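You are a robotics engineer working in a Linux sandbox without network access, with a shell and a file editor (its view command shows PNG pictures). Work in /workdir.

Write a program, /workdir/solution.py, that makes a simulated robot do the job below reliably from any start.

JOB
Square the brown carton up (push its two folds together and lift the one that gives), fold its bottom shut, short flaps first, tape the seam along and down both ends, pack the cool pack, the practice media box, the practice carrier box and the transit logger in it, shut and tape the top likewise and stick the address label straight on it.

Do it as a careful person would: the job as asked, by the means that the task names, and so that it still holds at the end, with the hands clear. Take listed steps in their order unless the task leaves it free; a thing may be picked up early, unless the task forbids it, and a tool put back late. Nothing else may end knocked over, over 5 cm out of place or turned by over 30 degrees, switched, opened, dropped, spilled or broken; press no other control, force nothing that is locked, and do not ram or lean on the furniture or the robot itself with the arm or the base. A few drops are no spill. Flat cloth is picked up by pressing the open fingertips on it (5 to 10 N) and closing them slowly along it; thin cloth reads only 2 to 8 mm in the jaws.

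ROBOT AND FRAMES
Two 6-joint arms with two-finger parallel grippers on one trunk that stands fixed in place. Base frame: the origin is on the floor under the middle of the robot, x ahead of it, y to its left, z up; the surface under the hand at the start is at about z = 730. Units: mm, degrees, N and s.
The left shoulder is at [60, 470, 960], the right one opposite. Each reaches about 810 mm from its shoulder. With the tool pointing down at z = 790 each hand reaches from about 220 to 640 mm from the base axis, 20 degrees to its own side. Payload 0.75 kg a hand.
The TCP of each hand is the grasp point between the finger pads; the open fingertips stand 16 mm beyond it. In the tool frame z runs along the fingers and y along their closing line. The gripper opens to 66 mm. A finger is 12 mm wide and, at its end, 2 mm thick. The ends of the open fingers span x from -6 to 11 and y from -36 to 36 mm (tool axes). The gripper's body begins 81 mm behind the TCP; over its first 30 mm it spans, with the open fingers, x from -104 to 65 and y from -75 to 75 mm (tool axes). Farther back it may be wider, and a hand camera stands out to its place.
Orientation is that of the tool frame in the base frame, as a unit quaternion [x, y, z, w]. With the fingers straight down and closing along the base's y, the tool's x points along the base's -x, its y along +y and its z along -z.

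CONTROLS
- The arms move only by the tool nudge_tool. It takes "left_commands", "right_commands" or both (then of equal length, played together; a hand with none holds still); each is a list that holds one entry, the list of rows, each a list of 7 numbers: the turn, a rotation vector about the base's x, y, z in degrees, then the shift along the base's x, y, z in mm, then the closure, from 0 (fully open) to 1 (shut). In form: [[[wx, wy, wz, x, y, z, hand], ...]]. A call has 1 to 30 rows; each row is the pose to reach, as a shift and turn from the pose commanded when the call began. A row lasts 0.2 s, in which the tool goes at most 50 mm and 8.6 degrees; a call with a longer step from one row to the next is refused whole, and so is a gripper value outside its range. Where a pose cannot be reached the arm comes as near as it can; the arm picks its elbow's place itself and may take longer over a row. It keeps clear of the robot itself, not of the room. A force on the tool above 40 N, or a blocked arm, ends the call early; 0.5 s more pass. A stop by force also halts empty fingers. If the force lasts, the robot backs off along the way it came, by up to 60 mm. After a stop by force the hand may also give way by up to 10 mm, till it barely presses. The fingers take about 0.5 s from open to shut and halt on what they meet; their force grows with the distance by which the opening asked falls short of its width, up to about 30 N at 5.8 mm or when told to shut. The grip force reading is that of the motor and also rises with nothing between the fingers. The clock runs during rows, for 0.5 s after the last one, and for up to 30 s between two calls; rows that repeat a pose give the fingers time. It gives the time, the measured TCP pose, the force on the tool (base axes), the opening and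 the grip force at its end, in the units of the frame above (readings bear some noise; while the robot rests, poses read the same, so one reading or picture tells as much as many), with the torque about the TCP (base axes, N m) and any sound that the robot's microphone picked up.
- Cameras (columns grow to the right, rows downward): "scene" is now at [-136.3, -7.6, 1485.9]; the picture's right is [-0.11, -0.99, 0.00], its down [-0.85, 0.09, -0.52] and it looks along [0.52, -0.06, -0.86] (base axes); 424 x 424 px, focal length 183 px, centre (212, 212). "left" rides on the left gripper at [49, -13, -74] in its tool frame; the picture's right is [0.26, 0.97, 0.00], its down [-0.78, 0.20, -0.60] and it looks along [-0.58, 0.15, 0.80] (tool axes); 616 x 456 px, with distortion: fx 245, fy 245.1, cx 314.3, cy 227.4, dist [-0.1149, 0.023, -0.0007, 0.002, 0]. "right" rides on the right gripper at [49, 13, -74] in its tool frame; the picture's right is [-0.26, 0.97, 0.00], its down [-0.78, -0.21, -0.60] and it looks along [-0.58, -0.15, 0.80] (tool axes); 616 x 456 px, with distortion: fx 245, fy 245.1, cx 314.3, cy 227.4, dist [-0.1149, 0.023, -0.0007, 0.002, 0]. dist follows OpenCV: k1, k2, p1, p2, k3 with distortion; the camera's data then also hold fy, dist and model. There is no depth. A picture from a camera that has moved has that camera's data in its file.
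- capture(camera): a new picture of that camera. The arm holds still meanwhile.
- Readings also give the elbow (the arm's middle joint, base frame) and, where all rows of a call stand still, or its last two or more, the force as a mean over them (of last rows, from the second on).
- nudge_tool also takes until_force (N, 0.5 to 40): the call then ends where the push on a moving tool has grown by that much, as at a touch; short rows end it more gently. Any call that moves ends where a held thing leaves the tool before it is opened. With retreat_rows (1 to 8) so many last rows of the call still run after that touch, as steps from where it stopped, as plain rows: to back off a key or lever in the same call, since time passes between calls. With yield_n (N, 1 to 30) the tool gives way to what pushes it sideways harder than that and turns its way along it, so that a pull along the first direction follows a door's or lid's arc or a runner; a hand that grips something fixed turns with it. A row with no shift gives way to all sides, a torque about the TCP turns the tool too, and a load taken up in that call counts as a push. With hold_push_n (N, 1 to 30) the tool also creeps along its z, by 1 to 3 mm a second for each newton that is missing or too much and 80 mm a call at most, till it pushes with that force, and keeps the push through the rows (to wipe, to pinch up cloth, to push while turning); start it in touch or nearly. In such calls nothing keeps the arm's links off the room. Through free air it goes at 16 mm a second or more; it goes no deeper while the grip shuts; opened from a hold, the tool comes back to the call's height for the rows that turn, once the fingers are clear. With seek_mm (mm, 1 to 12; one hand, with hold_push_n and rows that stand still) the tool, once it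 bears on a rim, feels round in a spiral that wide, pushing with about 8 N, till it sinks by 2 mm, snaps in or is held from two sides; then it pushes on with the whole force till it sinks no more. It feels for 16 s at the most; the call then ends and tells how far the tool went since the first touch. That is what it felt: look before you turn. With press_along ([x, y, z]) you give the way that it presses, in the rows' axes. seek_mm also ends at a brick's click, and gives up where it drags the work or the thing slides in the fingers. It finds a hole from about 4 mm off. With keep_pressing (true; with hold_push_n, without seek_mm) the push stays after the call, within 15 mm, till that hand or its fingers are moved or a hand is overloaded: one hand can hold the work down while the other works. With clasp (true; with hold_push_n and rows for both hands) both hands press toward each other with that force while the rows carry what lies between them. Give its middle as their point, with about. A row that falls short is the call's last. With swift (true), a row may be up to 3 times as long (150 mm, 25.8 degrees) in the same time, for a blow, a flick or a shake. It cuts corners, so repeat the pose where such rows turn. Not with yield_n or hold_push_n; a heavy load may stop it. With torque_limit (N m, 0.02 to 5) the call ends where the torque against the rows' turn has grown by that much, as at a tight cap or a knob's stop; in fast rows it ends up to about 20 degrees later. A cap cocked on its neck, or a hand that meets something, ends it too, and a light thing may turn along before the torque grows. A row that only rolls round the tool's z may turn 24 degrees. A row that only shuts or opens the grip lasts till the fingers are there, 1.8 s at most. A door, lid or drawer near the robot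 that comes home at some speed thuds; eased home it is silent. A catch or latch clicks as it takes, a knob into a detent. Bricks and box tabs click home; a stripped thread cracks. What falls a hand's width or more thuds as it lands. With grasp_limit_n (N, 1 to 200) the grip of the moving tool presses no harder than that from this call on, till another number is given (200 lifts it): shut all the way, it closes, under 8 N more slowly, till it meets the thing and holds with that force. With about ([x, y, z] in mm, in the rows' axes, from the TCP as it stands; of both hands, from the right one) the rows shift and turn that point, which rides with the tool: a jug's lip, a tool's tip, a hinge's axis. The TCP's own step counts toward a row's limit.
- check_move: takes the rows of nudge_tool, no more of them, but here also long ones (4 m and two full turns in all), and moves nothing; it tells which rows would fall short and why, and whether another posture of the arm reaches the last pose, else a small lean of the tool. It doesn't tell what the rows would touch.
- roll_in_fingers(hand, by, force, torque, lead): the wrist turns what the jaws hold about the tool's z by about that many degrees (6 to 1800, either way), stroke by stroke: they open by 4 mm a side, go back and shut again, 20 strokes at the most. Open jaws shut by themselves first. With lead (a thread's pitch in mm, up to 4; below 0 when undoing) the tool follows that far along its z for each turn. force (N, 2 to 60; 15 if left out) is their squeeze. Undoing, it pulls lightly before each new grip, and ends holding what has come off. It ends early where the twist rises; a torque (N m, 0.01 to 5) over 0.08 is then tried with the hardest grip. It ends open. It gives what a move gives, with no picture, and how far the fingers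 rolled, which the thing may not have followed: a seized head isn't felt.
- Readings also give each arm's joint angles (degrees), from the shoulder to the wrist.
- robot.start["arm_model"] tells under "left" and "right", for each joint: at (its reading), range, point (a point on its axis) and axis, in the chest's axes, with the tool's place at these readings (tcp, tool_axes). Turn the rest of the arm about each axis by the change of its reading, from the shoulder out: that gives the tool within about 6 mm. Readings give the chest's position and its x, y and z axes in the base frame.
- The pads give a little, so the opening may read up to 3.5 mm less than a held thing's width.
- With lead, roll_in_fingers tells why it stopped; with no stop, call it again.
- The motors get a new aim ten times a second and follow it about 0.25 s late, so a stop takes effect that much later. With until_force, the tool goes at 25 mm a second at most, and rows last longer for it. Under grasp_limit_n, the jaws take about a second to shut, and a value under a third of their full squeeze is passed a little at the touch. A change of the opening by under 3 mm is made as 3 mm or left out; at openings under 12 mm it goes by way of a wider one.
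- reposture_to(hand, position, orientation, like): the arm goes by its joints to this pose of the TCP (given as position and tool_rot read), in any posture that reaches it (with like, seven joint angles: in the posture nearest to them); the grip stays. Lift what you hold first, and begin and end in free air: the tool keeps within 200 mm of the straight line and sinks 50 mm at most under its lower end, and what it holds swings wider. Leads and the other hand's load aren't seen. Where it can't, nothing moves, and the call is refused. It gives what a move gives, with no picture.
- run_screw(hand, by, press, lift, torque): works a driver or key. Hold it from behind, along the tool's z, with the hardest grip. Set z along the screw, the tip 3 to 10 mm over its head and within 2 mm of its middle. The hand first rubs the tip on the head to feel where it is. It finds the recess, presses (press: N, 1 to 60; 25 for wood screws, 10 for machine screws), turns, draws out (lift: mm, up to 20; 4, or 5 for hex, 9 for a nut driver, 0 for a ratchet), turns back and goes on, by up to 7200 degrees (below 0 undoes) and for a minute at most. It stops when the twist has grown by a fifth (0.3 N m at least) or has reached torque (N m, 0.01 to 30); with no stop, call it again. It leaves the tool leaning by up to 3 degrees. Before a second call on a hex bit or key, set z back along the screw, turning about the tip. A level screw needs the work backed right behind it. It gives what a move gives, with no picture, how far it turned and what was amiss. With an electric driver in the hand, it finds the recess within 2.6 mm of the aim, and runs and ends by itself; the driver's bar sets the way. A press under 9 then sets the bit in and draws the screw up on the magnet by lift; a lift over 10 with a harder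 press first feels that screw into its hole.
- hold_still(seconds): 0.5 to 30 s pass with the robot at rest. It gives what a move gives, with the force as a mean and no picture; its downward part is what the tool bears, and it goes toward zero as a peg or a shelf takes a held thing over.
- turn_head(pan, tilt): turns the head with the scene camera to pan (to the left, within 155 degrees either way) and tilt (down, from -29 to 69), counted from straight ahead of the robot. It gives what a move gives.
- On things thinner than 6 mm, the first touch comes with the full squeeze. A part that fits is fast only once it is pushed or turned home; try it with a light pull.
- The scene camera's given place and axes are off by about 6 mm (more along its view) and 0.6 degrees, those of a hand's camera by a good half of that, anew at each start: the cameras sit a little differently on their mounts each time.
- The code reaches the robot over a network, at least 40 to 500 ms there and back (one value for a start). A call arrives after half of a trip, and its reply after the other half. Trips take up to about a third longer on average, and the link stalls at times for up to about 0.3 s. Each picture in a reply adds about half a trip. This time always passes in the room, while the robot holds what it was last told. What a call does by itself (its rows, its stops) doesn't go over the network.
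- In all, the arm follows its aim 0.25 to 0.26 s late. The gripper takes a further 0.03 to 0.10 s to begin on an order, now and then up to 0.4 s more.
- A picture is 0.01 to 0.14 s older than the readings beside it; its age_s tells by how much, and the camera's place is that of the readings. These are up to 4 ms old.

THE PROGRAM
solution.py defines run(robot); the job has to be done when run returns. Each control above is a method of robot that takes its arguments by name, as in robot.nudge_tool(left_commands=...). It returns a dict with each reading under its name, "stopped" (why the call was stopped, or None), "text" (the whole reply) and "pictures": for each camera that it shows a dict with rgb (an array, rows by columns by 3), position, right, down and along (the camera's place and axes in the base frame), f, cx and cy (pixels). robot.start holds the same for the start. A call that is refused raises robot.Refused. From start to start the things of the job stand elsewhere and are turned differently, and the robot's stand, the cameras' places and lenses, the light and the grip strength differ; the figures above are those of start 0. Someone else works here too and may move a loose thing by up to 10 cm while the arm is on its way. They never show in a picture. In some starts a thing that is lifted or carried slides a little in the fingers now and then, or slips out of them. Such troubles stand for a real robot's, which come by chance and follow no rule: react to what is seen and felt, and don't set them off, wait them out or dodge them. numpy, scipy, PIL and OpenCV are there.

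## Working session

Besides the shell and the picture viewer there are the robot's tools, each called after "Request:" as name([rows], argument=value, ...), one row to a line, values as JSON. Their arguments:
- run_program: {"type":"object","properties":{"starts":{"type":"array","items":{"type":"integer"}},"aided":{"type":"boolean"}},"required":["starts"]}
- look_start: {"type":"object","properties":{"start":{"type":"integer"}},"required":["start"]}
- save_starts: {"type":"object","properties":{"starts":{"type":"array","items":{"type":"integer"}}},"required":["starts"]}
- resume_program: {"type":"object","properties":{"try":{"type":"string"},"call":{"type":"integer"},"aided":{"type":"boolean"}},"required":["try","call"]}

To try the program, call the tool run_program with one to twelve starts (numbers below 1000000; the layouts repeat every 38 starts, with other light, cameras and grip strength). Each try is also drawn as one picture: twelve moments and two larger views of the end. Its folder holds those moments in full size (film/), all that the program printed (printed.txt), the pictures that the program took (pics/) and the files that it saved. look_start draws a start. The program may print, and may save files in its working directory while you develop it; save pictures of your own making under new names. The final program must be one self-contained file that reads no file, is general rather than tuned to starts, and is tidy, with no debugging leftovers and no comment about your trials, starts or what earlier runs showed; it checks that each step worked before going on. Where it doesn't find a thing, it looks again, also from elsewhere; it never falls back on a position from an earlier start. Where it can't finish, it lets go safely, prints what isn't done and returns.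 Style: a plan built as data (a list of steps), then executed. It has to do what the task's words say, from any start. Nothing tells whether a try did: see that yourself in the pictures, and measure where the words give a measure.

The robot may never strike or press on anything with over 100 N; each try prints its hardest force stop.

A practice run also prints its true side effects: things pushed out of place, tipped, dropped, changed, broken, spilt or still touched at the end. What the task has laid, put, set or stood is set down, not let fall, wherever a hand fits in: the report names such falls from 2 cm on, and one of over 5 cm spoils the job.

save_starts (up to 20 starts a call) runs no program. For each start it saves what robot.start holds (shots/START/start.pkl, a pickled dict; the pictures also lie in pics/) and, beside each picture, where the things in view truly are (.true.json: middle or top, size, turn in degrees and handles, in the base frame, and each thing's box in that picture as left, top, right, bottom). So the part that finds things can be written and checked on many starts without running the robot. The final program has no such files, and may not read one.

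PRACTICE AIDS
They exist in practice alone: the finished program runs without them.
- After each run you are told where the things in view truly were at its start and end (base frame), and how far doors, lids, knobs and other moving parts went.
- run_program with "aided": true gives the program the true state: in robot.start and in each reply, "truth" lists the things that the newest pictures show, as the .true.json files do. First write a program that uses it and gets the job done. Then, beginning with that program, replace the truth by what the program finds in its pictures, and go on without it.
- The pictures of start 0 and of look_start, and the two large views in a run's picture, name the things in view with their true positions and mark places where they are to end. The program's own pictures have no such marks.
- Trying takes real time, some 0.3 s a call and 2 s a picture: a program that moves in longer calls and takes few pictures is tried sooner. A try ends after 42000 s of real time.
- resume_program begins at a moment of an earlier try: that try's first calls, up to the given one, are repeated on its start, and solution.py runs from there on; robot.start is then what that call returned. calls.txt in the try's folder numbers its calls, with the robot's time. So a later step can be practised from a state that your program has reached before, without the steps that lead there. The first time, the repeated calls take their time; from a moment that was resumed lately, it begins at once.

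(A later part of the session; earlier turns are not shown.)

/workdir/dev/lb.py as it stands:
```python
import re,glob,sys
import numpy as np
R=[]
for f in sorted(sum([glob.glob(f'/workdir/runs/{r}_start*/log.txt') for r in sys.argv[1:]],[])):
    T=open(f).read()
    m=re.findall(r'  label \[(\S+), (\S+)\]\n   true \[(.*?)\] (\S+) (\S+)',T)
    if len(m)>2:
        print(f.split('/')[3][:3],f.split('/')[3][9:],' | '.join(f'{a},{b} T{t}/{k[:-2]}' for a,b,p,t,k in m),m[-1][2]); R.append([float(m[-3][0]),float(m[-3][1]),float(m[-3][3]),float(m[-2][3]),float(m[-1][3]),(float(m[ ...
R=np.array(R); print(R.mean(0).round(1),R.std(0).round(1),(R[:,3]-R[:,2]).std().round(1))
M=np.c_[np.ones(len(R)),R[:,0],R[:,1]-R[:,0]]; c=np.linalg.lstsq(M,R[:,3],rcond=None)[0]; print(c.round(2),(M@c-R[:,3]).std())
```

Request:
run_program(starts=[20,58,96,266,271,272,276,64,65,274], aided=true)

```text
start 20: the program ran to its end; ended at 1596 s after 844 calls; force stops 0; side effects: none; picture: runs/125_start20/film.png
truly, at the start (base frame, mm): brown carton middle [333.0, 26.0, 732.0], turned -90.0 degrees; cool pack middle [517.0, 219.0, 742.0], turned -71.0 degrees; brown carton inside top [288.0, 26.0, 808.0], turned -90.0 degrees; practice media box middle [355.0, 281.0, 749.0], turned 91.0 degrees; practice carrier box middle [247.0, 283.0, 743.0], turned -115.0 degrees; transit logger middle [337.0, 457.0, 739.0], turned -117.0 degrees; address label middle [337.0, -530.0, 806.0], turned -60.0 degrees; brown carton back wall middle [332.0, -124.0, 741.0], turned to 178.0 degrees (shut 90.0, open 0.0); brown carton left wall middle [333.0, 61.0, 738.0], turned to 2.0 degrees (shut 90.0, open 0.0); brown carton back top flap middle [421.0, -125.0, 741.0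], turned to 0.0 degrees (shut 90.0, open 0.0); brown carton front top flap middle [422.0, 25.0, 732.0], turned to 0.0 degrees (shut 90.0, open 0.0); brown carton left top flap middle [418.0, 60.0, 738.0], turned to 0.0 degrees (shut 90.0, open 0.0); brown carton back bottom flap middle [243.0, -124.0, 741.0], turned to 0.0 degrees (shut 90.0, open 0.0); brown carton front bottom flap middle [244.0, 26.0, 732.0], turned to 0.0 degrees (shut 90.0, open 0.0); brown carton left bottom flap middle [248.0, 61.0, 738.0], turned to 0.0 degrees (shut 90.0, open 0.0); blue tape gun middle [363.0, -329.0, 759.0], turned 8.0 degrees
truly, at the end (base frame, mm): brown carton middle [496.0, -83.0, 782.0], turned -67.0 degrees; address label middle [410.0, -116.0, 835.0], turned 23.0 degrees; label feeder middle [359.0, -517.0, 767.0], turned -59.0 degrees; blue tape gun middle [370.0, -331.0, 759.0], turned 7.0 degrees; brown carton right top flap middle [453.0, -183.0, 829.0], turned to 89.9 degrees (shut 90.0, open 0.0); brown carton right wall middle [469.0, -218.0, 782.0], turned to 88.4 degrees (shut 90.0, open 0.0); brown carton back top flap middle [391.0, -132.0, 833.0], turned to 90.3 degrees (shut 90.0, open 0.0); brown carton back wall middle [356.0, -146.0, 782.0], turned to 91.6 degrees (shut 90.0, open 0.0); brown carton front top flap middle [461.0, -98.0, 833.0], turned to 90.2 degrees (shut 90.0, open 0.0); brown carton left wall middle [382.0, -12.0, 782.0], turned to 88.4 degrees (shut 90.0, open 0.0); brown carton left top flap middle [398.0, -47.0, 829.0], turned to 89.9 degrees (shut 90.0, open 0.0)
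truly, parts that move: brown carton back wall turns from 90 (shut) to 0 (open) degrees: 178 at the start, 45 to 178 on the way, 91.6 at the end; brown carton left wall turns from 90 (shut) to 0 (open) degrees: 2 at the start, 2 to 135 on the way, 88.4 at the end; brown carton back top flap turns from 90 (shut) to 0 (open) degrees: 0 at the start, -30.9 to 90.3 on the way, 90.3 at the end; brown carton front top flap turns from 90 (shut) to 0 (open) degrees: 0 at the start, -40.8 to 90.3 on the way, 90.2 at the end; brown carton left top flap turns from 90 (shut) to 0 (open) degrees: 0 at the start, 0 to 109.3 on the way, 89.9 at the end; brown carton back bottom flap turns from 90 (shut) to 0 (open) degrees: 0 at the start, 0 to 90.3 on the way, 90 at the end; brown carton front bottom flap turns from 90 (shut) to 0 (open) degrees: 0 at the start, 0 to 90.3 on the way, 90 at the end; brown carton left bottom flap turns from 90 (shut) to 0 (open) degrees: 0 at the start, 0 to 108.4 on the way, 89.7 at the end
tape the bottom: no tape comes off the gun

start 58: the program ran to its end; ended at 1491 s after 841 calls; force stops 0; side effects: none; picture: runs/125_start58/film.png
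truly, at the start (base frame, mm): brown carton middle [333.0, 26.0, 732.0], turned -90.0 degrees; cool pack middle [517.0, 219.0, 742.0], turned -71.0 degrees; brown carton inside top [288.0, 26.0, 808.0], turned -90.0 degrees; practice media box middle [355.0, 281.0, 749.0], turned 91.0 degrees; practice carrier box middle [247.0, 283.0, 743.0], turned -115.0 degrees; transit logger middle [337.0, 457.0, 739.0], turned -117.0 degrees; address label middle [337.0, -530.0, 806.0], turned -60.0 degrees; brown carton front bottom flap middle [244.0, 26.0, 732.0], turned to 0.0 degrees (shut 90.0, open 0.0); brown carton back bottom flap middle [243.0, -124.0, 741.0], turned to 0.0 degrees (shut 90.0, open 0.0); brown carton back wall middle [332.0, -124.0, 741.0], turned to 178.0 degrees (shut 90.0, open 0.0); brown carton left bottom flap middle [248.0, 61.0, 738.0], turned to 0.0 degrees (shut 90.0, open 0.0); brown carton left wall middle [333.0, 61.0, 738.0], turned to 2.0 degrees (shut 90.0, open 0.0); brown carton front top flap middle [422.0, 25.0, 732.0], turned to 0.0 degrees (shut 90.0, open 0.0); brown carton back top flap middle [421.0, -125.0, 741.0], turned to 0.0 degrees (shut 90.0, open 0.0); brown carton left top flap middle [418.0, 60.0, 738.0], turned to 0.0 degrees (shut 90.0, open 0.0); blue tape gun middle [363.0, -329.0, 759.0], turned 8.0 degrees
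truly, at the end (base frame, mm): brown carton middle [495.0, -83.0, 782.0], turned -68.0 degrees; address label middle [414.0, -120.0, 835.0], turned 21.0 degrees; label feeder middle [359.0, -517.0, 767.0], turned -59.0 degrees; blue tape gun middle [371.0, -328.0, 759.0], turned 10.0 degrees; brown carton right top flap middle [451.0, -184.0, 829.0], turned to 89.9 degrees (shut 90.0, open 0.0); brown carton right wall middle [467.0, -218.0, 782.0], turned to 87.5 degrees (shut 90.0, open 0.0); brown carton back top flap middle [390.0, -132.0, 833.0], turned to 90.2 degrees (shut 90.0, open 0.0); brown carton back wall middle [355.0, -147.0, 782.0], turned to 92.5 degrees (shut 90.0, open 0.0); brown carton front top flap middle [459.0, -97.0, 833.0], turned to 90.2 degrees (shut 90.0, open 0.0); brown carton left wall middle [382.0, -11.0, 782.0], turned to 87.5 degrees (shut 90.0, open 0.0); brown carton left top flap middle [398.0, -46.0, 829.0], turned to 89.9 degrees (shut 90.0, open 0.0)
truly, parts that move: brown carton front bottom flap turns from 90 (shut) to 0 (open) degrees: 0 at the start, 0 to 90.3 on the way, 90 at the end; brown carton back bottom flap turns from 90 (shut) to 0 (open) degrees: 0 at the start, 0 to 90.3 on the way, 90 at the end; brown carton back wall turns from 90 (shut) to 0 (open) degrees: 178 at the start, 45 to 178 on the way, 92.5 at the end; brown carton left bottom flap turns from 90 (shut) to 0 (open) degrees: 0 at the start, 0 to 108.3 on the way, 89.7 at the end; brown carton left wall turns from 90 (shut) to 0 (open) degrees: 2 at the start, 2 to 135 on the way, 87.5 at the end; brown carton front top flap turns from 90 (shut) to 0 (open) degrees: 0 at the start, -40.9 to 90.3 on the way, 90.2 at the end; brown carton back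 top flap turns from 90 (shut) to 0 (open) degrees: 0 at the start, -31.2 to 90.3 on the way, 90.2 at the end; brown carton left top flap turns from 90 (shut) to 0 (open) degrees: 0 at the start, 0 to 111.1 on the way, 89.9 at the end
open the flat carton: neither fold gave

start 96: the program ran to its end; ended at 1200 s after 738 calls; force stops 0; side effects: none; picture: runs/125_start96/film.png
truly, at the start (base frame, mm): brown carton middle [333.0, 26.0, 732.0], turned -90.0 degrees; cool pack middle [517.0, 219.0, 742.0], turned -71.0 degrees; brown carton inside top [288.0, 26.0, 808.0], turned -90.0 degrees; practice media box middle [355.0, 281.0, 749.0], turned 91.0 degrees; practice carrier box middle [247.0, 283.0, 743.0], turned -115.0 degrees; transit logger middle [337.0, 457.0, 739.0], turned -117.0 degrees; address label middle [337.0, -530.0, 806.0], turned -60.0 degrees; brown carton back wall middle [332.0, -124.0, 741.0], turned to 178.0 degrees (shut 90.0, open 0.0); brown carton back top flap middle [421.0, -125.0, 741.0], turned to 0.0 degrees (shut 90.0, open 0.0); brown carton back bottom flap middle [243.0, -124.0, 741.0], turned to 0.0 degrees (shut 90.0, open 0.0); brown carton left wall middle [333.0, 61.0, 738.0], turned to 2.0 degrees (shut 90.0, open 0.0); brown carton front top flap middle [422.0, 25.0, 732.0], turned to 0.0 degrees (shut 90.0, open 0.0); brown carton front bottom flap middle [244.0, 26.0, 732.0], turned to 0.0 degrees (shut 90.0, open 0.0); brown carton left top flap middle [418.0, 60.0, 738.0], turned to 0.0 degrees (shut 90.0, open 0.0); brown carton left bottom flap middle [248.0, 61.0, 738.0], turned to 0.0 degrees (shut 90.0, open 0.0); blue tape gun middle [363.0, -329.0, 759.0], turned 8.0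 degrees
truly, at the end (base frame, mm): brown carton middle [494.0, -84.0, 782.0], turned -68.0 degrees; address label middle [414.0, -121.0, 835.0], turned 23.0 degrees; label feeder middle [359.0, -517.0, 767.0], turned -60.0 degrees; blue tape gun middle [365.0, -331.0, 759.0], turned 8.0 degrees; brown carton right top flap middle [451.0, -183.0, 829.0], turned to 90.0 degrees (shut 90.0, open 0.0); brown carton right wall middle [467.0, -218.0, 782.0], turned to 88.6 degrees (shut 90.0, open 0.0); brown carton back top flap middle [389.0, -131.0, 833.0], turned to 90.3 degrees (shut 90.0, open 0.0); brown carton back wall middle [354.0, -146.0, 782.0], turned to 91.4 degrees (shut 90.0, open 0.0); brown carton front top flap middle [459.0, -98.0, 833.0], turned to 90.2 degrees (shut 90.0, open 0.0); brown carton left wall middle [381.0, -11.0, 782.0], turned to 88.6 degrees (shut 90.0, open 0.0); brown carton left top flap middle [397.0, -46.0, 829.0], turned to 90.0 degrees (shut 90.0, open 0.0)
truly, parts that move: brown carton back wall turns from 90 (shut) to 0 (open) degrees: 178 at the start, 45 to 178 on the way, 91.4 at the end; brown carton back top flap turns from 90 (shut) to 0 (open) degrees: 0 at the start, -31.9 to 90.3 on the way, 90.3 at the end; brown carton back bottom flap turns from 90 (shut) to 0 (open) degrees: 0 at the start, 0 to 90.3 on the way, 90 at the end; brown carton left wall turns from 90 (shut) to 0 (open) degrees: 2 at the start, 2 to 135 on the way, 88.6 at the end; brown carton front top flap turns from 90 (shut) to 0 (open) degrees: 0 at the start, -41.9 to 90.3 on the way, 90.2 at the end; brown carton front bottom flap turns from 90 (shut) to 0 (open) degrees: 0 at the start, 0 to 90.3 on the way, 90 at the end; brown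 carton left top flap turns from 90 (shut) to 0 (open) degrees: 0 at the start, 0 to 109.6 on the way, 90 at the end; brown carton left bottom flap turns from 90 (shut) to 0 (open) degrees: 0 at the start, 0 to 108.5 on the way, 89.7 at the end

start 266: the program ran to its end; ended at 1427 s after 736 calls; force stops 0; side effects: none; picture: runs/125_start266/film.png
truly, at the start (base frame, mm): cool pack middle [496.0, 266.0, 742.0], turned -81.0 degrees; brown carton inside top [454.0, 56.0, 808.0], turned -122.0 degrees; practice media box middle [362.0, 320.0, 749.0], turned 135.0 degrees; practice carrier box middle [357.0, 445.0, 743.0], turned -161.0 degrees; transit logger middle [515.0, 377.0, 739.0], turned 26.0 degrees; address label middle [343.0, -519.0, 806.0], turned -62.0 degrees; brown carton back bottom flap middle [337.0, -47.0, 741.0], turned to 0.0 degrees (shut 90.0, open 0.0); brown carton back wall middle [412.0, -95.0, 741.0], turned to 178.0 degrees (shut 90.0, open 0.0); brown carton back top flap middle [487.0, -142.0, 741.0], turned to 0.0 degrees (shut 90.0, open 0.0); brown carton front bottom flap middle [417.0, 79.0, 732.0], turned to 0.0 degrees (shut 90.0, open 0.0); brown carton left bottom flap middle [439.0, 107.0, 738.0], turned to 0.0 degrees (shut 90.0, open 0.0); brown carton left wall middle [511.0, 61.0, 738.0], turned to 2.0 degrees (shut 90.0, open 0.0); brown carton front top flap middle [567.0, -16.0, 732.0], turned to 0.0 degrees (shut 90.0, open 0.0); brown carton left top flap middle [583.0, 16.0, 738.0], turned to 0.0 degrees (shut 90.0, open 0.0); blue tape gun middle [487.0, -341.0, 759.0], turned 5.0 degrees
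truly, at the end (base frame, mm): brown carton middle [490.0, -92.0, 782.0], turned -70.0 degrees; address label middle [406.0, -124.0, 835.0], turned 20.0 degrees; label feeder middle [366.0, -507.0, 767.0], turned -62.0 degrees; blue tape gun middle [496.0, -340.0, 759.0], turned 6.0 degrees; brown carton right top flap middle [443.0, -189.0, 829.0], turned to 89.9 degrees (shut 90.0, open 0.0); brown carton right wall middle [457.0, -225.0, 782.0], turned to 88.7 degrees (shut 90.0, open 0.0); brown carton back top flap middle [383.0, -134.0, 833.0], turned to 90.2 degrees (shut 90.0, open 0.0); brown carton back wall middle [347.0, -147.0, 782.0], turned to 91.3 degrees (shut 90.0, open 0.0); brown carton front top flap middle [455.0, -105.0, 833.0], turned to 90.2 degrees (shut 90.0, open 0.0); brown carton left wall middle [381.0, -14.0, 782.0], turned to 88.7 degrees (shut 90.0, open 0.0); brown carton left top flap middle [394.0, -50.0, 829.0], turned to 89.9 degrees (shut 90.0, open 0.0)
truly, parts that move: brown carton back bottom flap turns from 90 (shut) to 0 (open) degrees: 0 at the start, -0.5 to 90.3 on the way, 90 at the end; brown carton back wall turns from 90 (shut) to 0 (open) degrees: 178 at the start, 45 to 178 on the way, 91.3 at the end; brown carton back top flap turns from 90 (shut) to 0 (open) degrees: 0 at the start, -31.3 to 90.3 on the way, 90.2 at the end; brown carton front bottom flap turns from 90 (shut) to 0 (open) degrees: 0 at the start, 0 to 90.3 on the way, 90 at the end; brown carton left bottom flap turns from 90 (shut) to 0 (open) degrees: 0 at the start, 0 to 108.4 on the way, 89.7 at the end; brown carton left wall turns from 90 (shut) to 0 (open) degrees: 2 at the start, 2 to 135 on the way, 88.7 at the end; brown carton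 front top flap turns from 90 (shut) to 0 (open) degrees: 0 at the start, -41.2 to 90.3 on the way, 90.2 at the end; brown carton left top flap turns from 90 (shut) to 0 (open) degrees: 0 at the start, 0 to 109.1 on the way, 89.9 at the end
pack the cool pack: stopped in row 5 (left hand): the held thing left the tool

start 271: the program ran to its end; ended at 1049 s after 710 calls; force stops 0; side effects: none; picture: runs/125_start271/film.png
truly, at the start (base frame, mm): brown carton middle [395.0, 20.0, 732.0], turned -128.0 degrees; cool pack middle [336.0, 263.0, 742.0], turned 77.0 degrees; brown carton inside top [360.0, 47.0, 808.0], turned -128.0 degrees; practice media box middle [299.0, 378.0, 749.0], turned -179.0 degrees; practice carrier box middle [446.0, 400.0, 743.0], turned 143.0 degrees; transit logger middle [549.0, 200.0, 739.0], turned 53.0 degrees; address label middle [340.0, -515.0, 806.0], turned -71.0 degrees; brown carton back wall middle [304.0, -99.0, 741.0], turned to 178.0 degrees (shut 90.0, open 0.0); brown carton back top flap middle [374.0, -153.0, 741.0], turned to 0.0 degrees (shut 90.0, open 0.0); brown carton back bottom flap middle [233.0, -45.0, 741.0], turned to 0.0 degrees (shut 90.0, open 0.0); brown carton left wall middle [417.0, 47.0, 738.0], turned to 2.0 degrees (shut 90.0, open 0.0); brown carton front top flap middle [466.0, -35.0, 732.0], turned to 0.0 degrees (shut 90.0, open 0.0); brown carton left top flap middle [484.0, -4.0, 738.0], turned to 0.0 degrees (shut 90.0, open 0.0); brown carton front bottom flap middle [325.0, 74.0, 732.0], turned to 0.0 degrees (shut 90.0, open 0.0); brown carton left bottom flap middle [349.0, 99.0, 738.0], turned to 0.0 degrees (shut 90.0, open 0.0); blue tape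 gun middle [441.0, -334.0, 759.0], turned 3.0 degrees
truly, at the end (base frame, mm): brown carton middle [495.0, -85.0, 782.0], turned -67.0 degrees; address label middle [405.0, -112.0, 835.0], turned 21.0 degrees; label feeder middle [365.0, -506.0, 767.0], turned -71.0 degrees; blue tape gun middle [449.0, -336.0, 759.0], turned 2.0 degrees; brown carton right top flap middle [453.0, -183.0, 829.0], turned to 89.9 degrees (shut 90.0, open 0.0); brown carton right wall middle [468.0, -218.0, 782.0], turned to 89.7 degrees (shut 90.0, open 0.0); brown carton back top flap middle [389.0, -130.0, 833.0], turned to 90.3 degrees (shut 90.0, open 0.0); brown carton back wall middle [354.0, -145.0, 782.0], turned to 90.3 degrees (shut 90.0, open 0.0); brown carton front top flap middle [460.0, -99.0, 833.0], turned to 90.2 degrees (shut 90.0, open 0.0); brown carton left wall middle [381.0, -12.0, 782.0], turned to 89.7 degrees (shut 90.0, open 0.0); brown carton left top flap middle [396.0, -47.0, 829.0], turned to 89.9 degrees (shut 90.0, open 0.0)
truly, parts that move: brown carton back wall turns from 90 (shut) to 0 (open) degrees: 178 at the start, 45 to 178 on the way, 90.3 at the end; brown carton back top flap turns from 90 (shut) to 0 (open) degrees: 0 at the start, -33.1 to 90.3 on the way, 90.3 at the end; brown carton back bottom flap turns from 90 (shut) to 0 (open) degrees: 0 at the start, 0 to 90.3 on the way, 90 at the end; brown carton left wall turns from 90 (shut) to 0 (open) degrees: 2 at the start, 2 to 135 on the way, 89.7 at the end; brown carton front top flap turns from 90 (shut) to 0 (open) degrees: 0 at the start, -40.7 to 90.3 on the way, 90.2 at the end; brown carton left top flap turns from 90 (shut) to 0 (open) degrees: 0 at the start, 0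 to 109.5 on the way, 89.9 at the end; brown carton front bottom flap turns from 90 (shut) to 0 (open) degrees: 0 at the start, 0 to 90.3 on the way, 90 at the end; brown carton left bottom flap turns from 90 (shut) to 0 (open) degrees: 0 at the start, 0 to 108.5 on the way, 89.7 at the end

start 272: the program ran to its end; ended at 1404 s after 773 calls; force stops 0; side effects: none; picture: runs/125_start272/film.png
truly, at the start (base frame, mm): brown carton middle [354.0, -45.0, 732.0], turned -70.0 degrees; cool pack middle [340.0, 164.0, 742.0], turned -5.0 degrees; brown carton inside top [312.0, -60.0, 808.0], turned -70.0 degrees; practice media box middle [370.0, 318.0, 749.0], turned -1.0 degrees; practice carrier box middle [467.0, 161.0, 743.0], turned -95.0 degrees; transit logger middle [532.0, 330.0, 739.0], turned 173.0 degrees; address label middle [289.0, -543.0, 806.0], turned -96.0 degrees; brown carton left wall middle [342.0, -12.0, 738.0], turned to 2.0 degrees (shut 90.0, open 0.0); brown carton back wall middle [405.0, -186.0, 741.0], turned to 178.0 degrees (shut 90.0, open 0.0); brown carton front bottom flap middle [270.0, -75.0, 732.0], turned to 0.0 degrees (shut 90.0, open 0.0); brown carton left top flap middle [422.0, 17.0, 738.0], turned to 0.0 degrees (shut 90.0, open 0.0); brown carton left bottom flap middle [262.0, -41.0, 738.0], turned to 0.0 degrees (shut 90.0, open 0.0); brown carton back bottom flap middle [322.0, -216.0, 741.0], turned to 0.0 degrees (shut 90.0, open 0.0); brown carton front top flap middle [437.0, -15.0, 732.0], turned to 0.0 degrees (shut 90.0, open 0.0); brown carton back top flap middle [489.0, -155.0, 741.0], turned to 0.0 degrees (shut 90.0, open 0.0); blue tape gun middle [440.0, -366.0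, 759.0], turned 8.0 degrees
truly, at the end (base frame, mm): brown carton middle [495.0, -86.0, 782.0], turned -69.0 degrees; address label middle [409.0, -121.0, 835.0], turned 20.0 degrees; label feeder middle [314.0, -546.0, 767.0], turned -96.0 degrees; blue tape gun middle [444.0, -369.0, 759.0], turned 8.0 degrees; brown carton right top flap middle [449.0, -186.0, 829.0], turned to 89.9 degrees (shut 90.0, open 0.0); brown carton right wall middle [464.0, -221.0, 782.0], turned to 87.5 degrees (shut 90.0, open 0.0); brown carton back top flap middle [389.0, -134.0, 833.0], turned to 90.2 degrees (shut 90.0, open 0.0); brown carton back wall middle [354.0, -148.0, 782.0], turned to 92.5 degrees (shut 90.0, open 0.0); brown carton front top flap middle [459.0, -100.0, 833.0], turned to 90.2 degrees (shut 90.0, open 0.0); brown carton left wall middle [384.0, -13.0, 782.0], turned to 87.5 degrees (shut 90.0, open 0.0); brown carton left top flap middle [399.0, -48.0, 829.0], turned to 89.9 degrees (shut 90.0, open 0.0)
truly, parts that move: brown carton left wall turns from 90 (shut) to 0 (open) degrees: 2 at the start, 2 to 135 on the way, 87.5 at the end; brown carton back wall turns from 90 (shut) to 0 (open) degrees: 178 at the start, 45 to 178 on the way, 92.5 at the end; brown carton front bottom flap turns from 90 (shut) to 0 (open) degrees: 0 at the start, 0 to 90.3 on the way, 90 at the end; brown carton left top flap turns from 90 (shut) to 0 (open) degrees: 0 at the start, 0 to 109.7 on the way, 89.9 at the end; brown carton left bottom flap turns from 90 (shut) to 0 (open) degrees: 0 at the start, -0.3 to 108.6 on the way, 89.7 at the end; brown carton back bottom flap turns from 90 (shut) to 0 (open) degrees: 0 at the start, 0 to 90.3 on the way, 90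 at the end; brown carton front top flap turns from 90 (shut) to 0 (open) degrees: 0 at the start, -40.5 to 90.3 on the way, 90.2 at the end; brown carton back top flap turns from 90 (shut) to 0 (open) degrees: 0 at the start, -30.1 to 90.3 on the way, 90.2 at the end
open the flat carton: neither fold gave

start 276: the program ran to its end; ended at 1376 s after 787 calls; force stops 0; side effects: none; picture: runs/125_start276/film.png
truly, at the start (base frame, mm): brown carton middle [414.0, -32.0, 732.0], turned -112.0 degrees; cool pack middle [311.0, 220.0, 742.0], turned 93.0 degrees; brown carton inside top [373.0, -15.0, 808.0], turned -112.0 degrees; practice media box middle [305.0, 429.0, 749.0], turned -127.0 degrees; practice carrier box middle [411.0, 191.0, 743.0], turned -45.0 degrees; transit logger middle [585.0, 273.0, 739.0], turned -162.0 degrees; address label middle [311.0, -577.0, 806.0], turned -87.0 degrees; brown carton back bottom flap middle [275.0, -137.0, 741.0], turned to 0.0 degrees (shut 90.0, open 0.0); brown carton front bottom flap middle [332.0, 2.0, 732.0], turned to 0.0 degrees (shut 90.0, open 0.0); brown carton left bottom flap middle [348.0, 33.0, 738.0], turned to 0.0 degrees (shut 90.0, open 0.0); brown carton back wall middle [358.0, -171.0, 741.0], turned to 178.0 degrees (shut 90.0, open 0.0); brown carton left wall middle [427.0, 1.0, 738.0], turned to 2.0 degrees (shut 90.0, open 0.0); brown carton back top flap middle [440.0, -204.0, 741.0], turned to 0.0 degrees (shut 90.0, open 0.0); brown carton front top flap middle [496.0, -65.0, 732.0], turned to 0.0 degrees (shut 90.0, open 0.0); brown carton left top flap middle [506.0, -31.0, 738.0], turned to 0.0 degrees (shut 90.0, open 0.0)
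truly, at the end (base frame, mm): brown carton middle [492.0, -83.0, 782.0], turned -68.0 degrees; address label middle [403.0, -113.0, 835.0], turned 23.0 degrees; label feeder middle [336.0, -576.0, 767.0], turned -87.0 degrees; blue tape gun middle [455.0, -372.0, 759.0], turned 0.0 degrees; brown carton right top flap middle [448.0, -183.0, 829.0], turned to 89.9 degrees (shut 90.0, open 0.0); brown carton right wall middle [464.0, -218.0, 782.0], turned to 87.6 degrees (shut 90.0, open 0.0); brown carton back top flap middle [387.0, -131.0, 833.0], turned to 90.2 degrees (shut 90.0, open 0.0); brown carton back wall middle [352.0, -146.0, 782.0], turned to 92.4 degrees (shut 90.0, open 0.0); brown carton front top flap middle [456.0, -97.0, 833.0], turned to 90.2 degrees (shut 90.0, open 0.0); brown carton left wall middle [380.0, -11.0, 782.0], turned to 87.6 degrees (shut 90.0, open 0.0); brown carton left top flap middle [396.0, -45.0, 829.0], turned to 89.9 degrees (shut 90.0, open 0.0)
truly, parts that move: brown carton back bottom flap turns from 90 (shut) to 0 (open) degrees: 0 at the start, 0 to 90.3 on the way, 90 at the end; brown carton front bottom flap turns from 90 (shut) to 0 (open) degrees: 0 at the start, 0 to 90.3 on the way, 90 at the end; brown carton left bottom flap turns from 90 (shut) to 0 (open) degrees: 0 at the start, 0 to 108.5 on the way, 89.7 at the end; brown carton back wall turns from 90 (shut) to 0 (open) degrees: 178 at the start, 45 to 178 on the way, 92.4 at the end; brown carton left wall turns from 90 (shut) to 0 (open) degrees: 2 at the start, 2 to 135 on the way, 87.6 at the end; brown carton back top flap turns from 90 (shut) to 0 (open) degrees: 0 at the start, -29.7 to 90.3 on the way, 90.2 at the end; brown carton front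 top flap turns from 90 (shut) to 0 (open) degrees: 0 at the start, -40.5 to 90.3 on the way, 90.2 at the end; brown carton left top flap turns from 90 (shut) to 0 (open) degrees: 0 at the start, 0 to 109.3 on the way, 89.9 at the end
open the flat carton: neither fold gave

start 64: the program ran to its end; ended at 1320 s after 824 calls; force stops 0; side effects: none; picture: runs/125_start64/film.png
truly, at the start (base frame, mm): brown carton middle [357.0, -13.0, 732.0], turned -111.0 degrees; cool pack middle [511.0, 271.0, 742.0], turned 74.0 degrees; brown carton inside top [316.0, 3.0, 808.0], turned -111.0 degrees; practice media box middle [246.0, 290.0, 749.0], turned -65.0 degrees; practice carrier box middle [378.0, 310.0, 743.0], turned -31.0 degrees; transit logger middle [353.0, 428.0, 739.0], turned 170.0 degrees; address label middle [268.0, -515.0, 806.0], turned -107.0 degrees; brown carton back wall middle [304.0, -153.0, 741.0], turned to 178.0 degrees (shut 90.0, open 0.0); brown carton left wall middle [370.0, 20.0, 738.0], turned to 2.0 degrees (shut 90.0, open 0.0); brown carton front top flap middle [440.0, -45.0, 732.0], turned to 0.0 degrees (shut 90.0, open 0.0); brown carton back top flap middle [386.0, -185.0, 741.0], turned to 0.0 degrees (shut 90.0, open 0.0); brown carton left top flap middle [449.0, -10.0, 738.0], turned to 0.0 degrees (shut 90.0, open 0.0); brown carton front bottom flap middle [274.0, 19.0, 732.0], turned to 0.0 degrees (shut 90.0, open 0.0); brown carton back bottom flap middle [221.0, -121.0, 741.0], turned to 0.0 degrees (shut 90.0, open 0.0); brown carton left bottom flap middle [291.0, 50.0, 738.0], turned to 0.0 degrees (shut 90.0, open 0.0); blue tape gun middle [399.0, -346.0, 759.0], turned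 8.0 degrees
truly, at the end (base frame, mm): brown carton middle [501.0, -86.0, 782.0], turned -67.0 degrees; address label middle [419.0, -121.0, 835.0], turned 24.0 degrees; label feeder middle [293.0, -523.0, 767.0], turned -107.0 degrees; blue tape gun middle [400.0, -345.0, 759.0], turned 8.0 degrees; brown carton right top flap middle [460.0, -185.0, 829.0], turned to 89.9 degrees (shut 90.0, open 0.0); brown carton right wall middle [475.0, -220.0, 782.0], turned to 89.5 degrees (shut 90.0, open 0.0); brown carton back top flap middle [396.0, -133.0, 833.0], turned to 90.3 degrees (shut 90.0, open 0.0); brown carton back wall middle [360.0, -148.0, 782.0], turned to 90.5 degrees (shut 90.0, open 0.0); brown carton front top flap middle [466.0, -101.0, 833.0], turned to 90.2 degrees (shut 90.0, open 0.0); brown carton left wall middle [386.0, -15.0, 782.0], turned to 89.5 degrees (shut 90.0, open 0.0); brown carton left top flap middle [402.0, -50.0, 829.0], turned to 89.9 degrees (shut 90.0, open 0.0)
truly, parts that move: brown carton back wall turns from 90 (shut) to 0 (open) degrees: 178 at the start, 45 to 178 on the way, 90.5 at the end; brown carton left wall turns from 90 (shut) to 0 (open) degrees: 2 at the start, 2 to 135 on the way, 89.5 at the end; brown carton front top flap turns from 90 (shut) to 0 (open) degrees: 0 at the start, -41.8 to 90.3 on the way, 90.2 at the end; brown carton back top flap turns from 90 (shut) to 0 (open) degrees: 0 at the start, -30.6 to 90.3 on the way, 90.3 at the end; brown carton left top flap turns from 90 (shut) to 0 (open) degrees: 0 at the start, 0 to 111.6 on the way, 89.9 at the end; brown carton front bottom flap turns from 90 (shut) to 0 (open) degrees: 0 at the start, 0 to 90.3 on the way, 90 at the end;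 brown carton back bottom flap turns from 90 (shut) to 0 (open) degrees: 0 at the start, 0 to 90.3 on the way, 90 at the end; brown carton left bottom flap turns from 90 (shut) to 0 (open) degrees: 0 at the start, 0 to 108.4 on the way, 89.7 at the end
open the flat carton: neither fold gave

start 65: the program ran to its end; ended at 1012 s after 686 calls; force stops 0; side effects: none; picture: runs/125_start65/film.png
truly, at the start (base frame, mm): brown carton middle [395.0, 19.0, 732.0], turned -99.0 degrees; cool pack middle [409.0, 184.0, 742.0], turned -6.0 degrees; brown carton inside top [351.0, 26.0, 808.0], turned -99.0 degrees; practice media box middle [448.0, 347.0, 749.0], turned 178.0 degrees; practice carrier box middle [329.0, 415.0, 743.0], turned -33.0 degrees; transit logger middle [528.0, 241.0, 739.0], turned 103.0 degrees; address label middle [301.0, -574.0, 806.0], turned -92.0 degrees; brown carton back wall middle [372.0, -129.0, 741.0], turned to 178.0 degrees (shut 90.0, open 0.0); brown carton back bottom flap middle [285.0, -115.0, 741.0], turned to 0.0 degrees (shut 90.0, open 0.0); brown carton front bottom flap middle [307.0, 33.0, 732.0], turned to 0.0 degrees (shut 90.0, open 0.0); brown carton left wall middle [401.0, 54.0, 738.0], turned to 2.0 degrees (shut 90.0, open 0.0); brown carton left bottom flap middle [317.0, 67.0, 738.0], turned to 0.0 degrees (shut 90.0, open 0.0); brown carton back top flap middle [460.0, -142.0, 741.0], turned to 0.0 degrees (shut 90.0, open 0.0); brown carton front top flap middle [483.0, 6.0, 732.0], turned to 0.0 degrees (shut 90.0, open 0.0); brown carton left top flap middle [484.0, 41.0, 738.0], turned to 0.0 degrees (shut 90.0, open 0.0); blue tape gun middle [461.0, -363.0, 759.0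], turned 5.0 degrees
truly, at the end (base frame, mm): brown carton middle [498.0, -84.0, 782.0], turned -66.0 degrees; address label middle [414.0, -120.0, 835.0], turned 24.0 degrees; label feeder middle [327.0, -575.0, 767.0], turned -92.0 degrees; blue tape gun middle [469.0, -363.0, 759.0], turned 6.0 degrees; brown carton right top flap middle [457.0, -183.0, 829.0], turned to 89.9 degrees (shut 90.0, open 0.0); brown carton right wall middle [473.0, -218.0, 782.0], turned to 89.6 degrees (shut 90.0, open 0.0); brown carton back top flap middle [392.0, -132.0, 833.0], turned to 90.2 degrees (shut 90.0, open 0.0); brown carton back wall middle [357.0, -147.0, 782.0], turned to 90.4 degrees (shut 90.0, open 0.0); brown carton front top flap middle [463.0, -100.0, 833.0], turned to 90.2 degrees (shut 90.0, open 0.0); brown carton left wall middle [382.0, -14.0, 782.0], turned to 89.6 degrees (shut 90.0, open 0.0); brown carton left top flap middle [398.0, -48.0, 829.0], turned to 89.9 degrees (shut 90.0, open 0.0)
truly, parts that move: brown carton back wall turns from 90 (shut) to 0 (open) degrees: 178 at the start, 45 to 178 on the way, 90.4 at the end; brown carton back bottom flap turns from 90 (shut) to 0 (open) degrees: 0 at the start, 0 to 90.3 on the way, 90 at the end; brown carton front bottom flap turns from 90 (shut) to 0 (open) degrees: 0 at the start, 0 to 90.3 on the way, 90 at the end; brown carton left wall turns from 90 (shut) to 0 (open) degrees: 2 at the start, 2 to 135 on the way, 89.6 at the end; brown carton left bottom flap turns from 90 (shut) to 0 (open) degrees: 0 at the start, 0 to 108.5 on the way, 89.7 at the end; brown carton back top flap turns from 90 (shut) to 0 (open) degrees: 0 at the start, -30.8 to 90.3 on the way, 90.2 at the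 end; brown carton front top flap turns from 90 (shut) to 0 (open) degrees: 0 at the start, -42.8 to 90.3 on the way, 90.2 at the end; brown carton left top flap turns from 90 (shut) to 0 (open) degrees: 0 at the start, 0 to 110.7 on the way, 89.9 at the end

start 274: the program ran to its end; ended at 1175 s after 715 calls; force stops 0; side effects: none; picture: runs/125_start274/film.png
truly, at the start (base frame, mm): brown carton middle [291.0, 33.0, 732.0], turned -81.0 degrees; cool pack middle [427.0, 391.0, 742.0], turned 11.0 degrees; brown carton inside top [247.0, 26.0, 808.0], turned -81.0 degrees; practice media box middle [261.0, 434.0, 749.0], turned 133.0 degrees; practice carrier box middle [345.0, 239.0, 743.0], turned 42.0 degrees; transit logger middle [484.0, 134.0, 739.0], turned -47.0 degrees; address label middle [268.0, -507.0, 806.0], turned -110.0 degrees; brown carton back wall middle [315.0, -115.0, 741.0], turned to 178.0 degrees (shut 90.0, open 0.0); brown carton back bottom flap middle [228.0, -129.0, 741.0], turned to 0.0 degrees (shut 90.0, open 0.0); brown carton back top flap middle [403.0, -101.0, 741.0], turned to 0.0 degrees (shut 90.0, open 0.0); brown carton front bottom flap middle [204.0, 18.0, 732.0], turned to 0.0 degrees (shut 90.0, open 0.0); brown carton left wall middle [286.0, 67.0, 738.0], turned to 2.0 degrees (shut 90.0, open 0.0); brown carton left bottom flap middle [202.0, 54.0, 738.0], turned to 0.0 degrees (shut 90.0, open 0.0); brown carton left top flap middle [369.0, 81.0, 738.0], turned to 0.0 degrees (shut 90.0, open 0.0); brown carton front top flap middle [379.0, 47.0, 732.0], turned to 0.0 degrees (shut 90.0, open 0.0); blue tape gun middle [436.0, -337.0, 759.0], turned 1.0 degrees
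truly, at the end (base frame, mm): brown carton middle [489.0, -85.0, 782.0], turned -68.0 degrees; address label middle [405.0, -120.0, 835.0], turned 22.0 degrees; label feeder middle [292.0, -516.0, 767.0], turned -110.0 degrees; blue tape gun middle [440.0, -338.0, 759.0], turned 1.0 degrees; brown carton right top flap middle [446.0, -185.0, 829.0], turned to 90.0 degrees (shut 90.0, open 0.0); brown carton right wall middle [461.0, -220.0, 782.0], turned to 88.2 degrees (shut 90.0, open 0.0); brown carton back top flap middle [384.0, -133.0, 833.0], turned to 90.3 degrees (shut 90.0, open 0.0); brown carton back wall middle [348.0, -148.0, 782.0], turned to 91.8 degrees (shut 90.0, open 0.0); brown carton front top flap middle [453.0, -99.0, 833.0], turned to 90.3 degrees (shut 90.0, open 0.0); brown carton left wall middle [376.0, -13.0, 782.0], turned to 88.2 degrees (shut 90.0, open 0.0); brown carton left top flap middle [391.0, -48.0, 829.0], turned to 90.0 degrees (shut 90.0, open 0.0)
truly, parts that move: brown carton back wall turns from 90 (shut) to 0 (open) degrees: 178 at the start, 45 to 178 on the way, 91.8 at the end; brown carton back bottom flap turns from 90 (shut) to 0 (open) degrees: 0 at the start, -0.3 to 90.3 on the way, 90 at the end; brown carton back top flap turns from 90 (shut) to 0 (open) degrees: 0 at the start, -31.9 to 90.3 on the way, 90.3 at the end; brown carton front bottom flap turns from 90 (shut) to 0 (open) degrees: 0 at the start, 0 to 90.3 on the way, 90 at the end; brown carton left wall turns from 90 (shut) to 0 (open) degrees: 2 at the start, 2 to 135 on the way, 88.2 at the end; brown carton left bottom flap turns from 90 (shut) to 0 (open) degrees: 0 at the start, 0 to 112.2 on the way, 89.7 at the end; brown carton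 left top flap turns from 90 (shut) to 0 (open) degrees: 0 at the start, 0 to 109.4 on the way, 90 at the end; brown carton front top flap turns from 90 (shut) to 0 (open) degrees: 0 at the start, -40.7 to 90.3 on the way, 90.3 at the end
```

```bash
cd /workdir && python3 dev/lb.py 125 2>&1 | tail -30; grep -n '!!' runs/125_start20/log.txt | head; wc -l src/*.py
```

```text
125 20 1.5,3.5 T1.6/4 | 1.5,2.5 T1.6/0 | 0.5,1.5 T0.9/0 5 8 0
125 266 4.5,17.5 T5.5/12 | 1.5,14.5 T1.5/12 | -0.5,0.5 T-0.5/0 | -0.5,1.5 T0.2/0 1 6 0
125 271 2.5,17.5 T3.1/14 | 1.5,1.5 T1.1/0 | -0.5,-0.5 T-1.2/0 9 11 0
125 272 4.5,17.5 T6.0/13 | 0.5,11.5 T2.0/11 | -0.5,0.5 T-1.0/0 | -0.5,-0.5 T-1.5/0 0 8 0
125 274 3.5,18.5 T4.0/14 | 1.5,17.5 T2.0/15 | -0.5,-0.5 T-0.0/0 | -0.5,0.5 T0.4/0 1 7 0
125 276 6.5,15.5 T7.8/10 | 0.5,9.5 T1.8/10 | 0.5,1.5 T0.8/0 | 0.5,0.5 T1.0/0 8 10 0
125 58 0.5,11.5 T1.1/10 | 0.5,0.5 T0.1/0 | -0.5,0.5 T-0.4/0 2 5 0
125 64 3.5,9.5 T4.9/7 | 1.5,9.5 T1.9/8 | 1.5,1.5 T0.9/0 | 0.5,0.5 T0.2/0 5 4 0
125 65 4.5,11.5 T6.0/8 | 1.5,9.5 T2.0/9 | 0.5,0.5 T0.0/0 | 0.5,1.5 T0.6/0 0 8 0
125 96 -1.5,8.5 T-1.5/10 | 0.5,13.5 T1.5/11 | 0.5,1.5 T0.5/0 | 0.5,1.5 T0.5/0 -4 5 0
[ 1.2 11.8  1.8  0.4  0.1  0.8] [0.6 4.  0.5 0.7 0.8 0.8] 0.8
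[ 0.77  0.49 -0.09] 0.5848142612019006
211:!! no tape comes off the gun
   286 src/a_base.py
   138 src/c_cal.py
   169 src/d_rig.py
   340 src/e_see.py
   323 src/f_job.py
   387 src/g_carton.py
   360 src/h_tape.py
   142 src/i_label.py
     9 src/mk.py
   101 src/z_plan.py
  2255 total
```

```bash
cd /workdir && cat src/z_plan.py && cat src/mk.py
```

```text
# ---------------------------------------------------------------- the plan

def stand_back(job):
    job.park(*job.rig.arms)


Step = namedtuple("Step", "name action arguments tries", defaults=((), 3))
PLAN = [
    Step("calibrate and find the things", survey),
    Step("open the flat carton", open_up, tries=5),
    Step("square it up", square_up),
    Step("stand it bottom up", stand_up),
    Step("fold the short bottom flaps", fold_short_flaps),
    Step("fold the far bottom flap", fold_far_flap),
    Step("fold the near bottom flap", fold_near_flap),
    Step("tape the bottom", tape_seam, tries=5),
    Step("bring the carton back if it has shifted", slide_box, (TAPING_SPOT, 35)),
    Step("turn the carton over", turn_over),
    Step("spread the top flaps", spread_flaps),
    Step("pack the cool pack", pack, (COOL_PACK, 50, 0, -14), tries=5),
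    Step("pack the practice media box", pack, (MEDIA_BOX, -55, 25, 15), tries=5),
    Step("pack the practice carrier box", pack, (CARRIER_BOX, 50, 0, -14), tries=5),
    Step("pack the transit logger", pack, (LOGGER, -52, 25, 12), tries=5),
    Step("fold the short top flaps", fold_short_flaps),
    Step("fold the far top flap", fold_far_flap),
    Step("fold the near top flap", fold_near_flap),
    Step("tape the top", tape_seam, tries=5),
    Step("bring the carton back if it has shifted again", slide_box, (TAPING_SPOT, 35)),
    Step("stick the address label on", stick_label, tries=4),
    Step("smooth the label down", smooth_label, tries=2),
    Step("take the hands clear", stand_back),
]


def let_go(job):
    """Put down what the hands hold and take them clear of the work."""
    rig = job.rig
    for arm, (thing, place, pose) in list(job.held.items()):
        if not len(arm.carried) or thing is not LABEL and arm.gap < 8:
            x, y, _ = ZERO if thing is LABEL else arm.now.p - pose.p
            job.places[thing] = place._replace(x=place.x + x, y=place.y + y)
            job.fallen = None if thing is LABEL else thing
            job.release(arm)
    grips = {arm: SHUT if arm in job.held else min(arm.goal.grip, closure(arm.gap + 12)) for arm in rig.arms}
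    rig.move({arm: arm.now.gripping(grips[arm]) for arm in rig.arms}, speed=8)
    rig.move({arm: arm.goal.shifted(Z * 8 - arm.goal.R[:, 2] * 25) for arm in rig.arms}, speed=8)
    rig.move({arm: arm.goal.shifted(Z * np.clip(1000 - arm.goal.p[2], 0, 90) + Y * 25 * arm.side) for arm in rig.arms}, speed=15)
    for arm, (thing, place, pose) in list(job.held.items()):
        if thing is GUN:
            put_gun_back(job)
        elif thing is not LABEL:
            job.travel({arm: pose.shifted(Z * 65).gripping(SHUT)}, speed=16, turn=4)
            set_down(job, arm, place, pose)
    job.park(*rig.arms)
    if job.fallen is GUN:
        fetch_fallen_gun(job)
    elif job.fallen:
        find_fallen_item(job)


def take_stock(job):
    """See what has become of the carton."""
    if job.box:
        job.box = job.box.fitted(job.rig.look("scene", *job.rig.arms), shear=4)[0]
        if not job.box.pitch and not job.held:
            inspect(job)


def succeeds(name, action, *arguments):
    try:
        action(*arguments)
    except Exception as trouble:  # whatever has gone wrong, the hands have to let go
        print(f"{name}: {trouble}")
        return False
    return True


def recover(job):
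    if any(succeeds("letting go", let_go, job) for _ in range(3)):
        succeeds("looking again", take_stock, job)


def perform(job, step):
    for job.attempt in range(step.tries):
        if succeeds(step.name, step.action, job, *step.arguments):
            return True
        recover(job)
    return False


def run(robot):
    job = Job(robot)
    for index, step in enumerate(PLAN):
        if not perform(job, step):
            succeeds("putting the label back", return_label, job)
            succeeds("standing back", stand_back, job)
            print("Not done:", "; ".join(step.name for step in PLAN[index:]))
            return
    print("Done.")
"""mk.py final | mk.py dev [LAST=n] [TRIES=n] [WATCH=a,b] [CK=runs/NNN_startS/ckI.pkl] [FIRST=name] [EXTRA=file]"""
import sys,glob,base64,zlib,pickle
s=''.join(open(f).read() for f in sorted(glob.glob('/workdir/src/[a-z]_*.py')))
if sys.argv[1]=='dev':
    o=dict(a.split('=') for a in sys.argv[2:]); st=None
    if 'CK' in o: raw=open(o['CK'],'rb').read(); st=base64.b64encode(zlib.compress(raw)); print('resume',pickle.loads(raw)[:2])
    s+=open('/workdir/dev/addon.py').read()+f"LAST={o.get('LAST',99)}; TRIES={o.get('TRIES',9)}; WATCH={o.get('WATCH','').split(',')}; FIRST={o.get('FIRST')!r}; STATE={st!r}\n"
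    if 'EXTRA' in o: s+=open(o['EXTRA']).read()
compile(s,'s','exec'); open('/workdir/solution.py','w').write(s)
```

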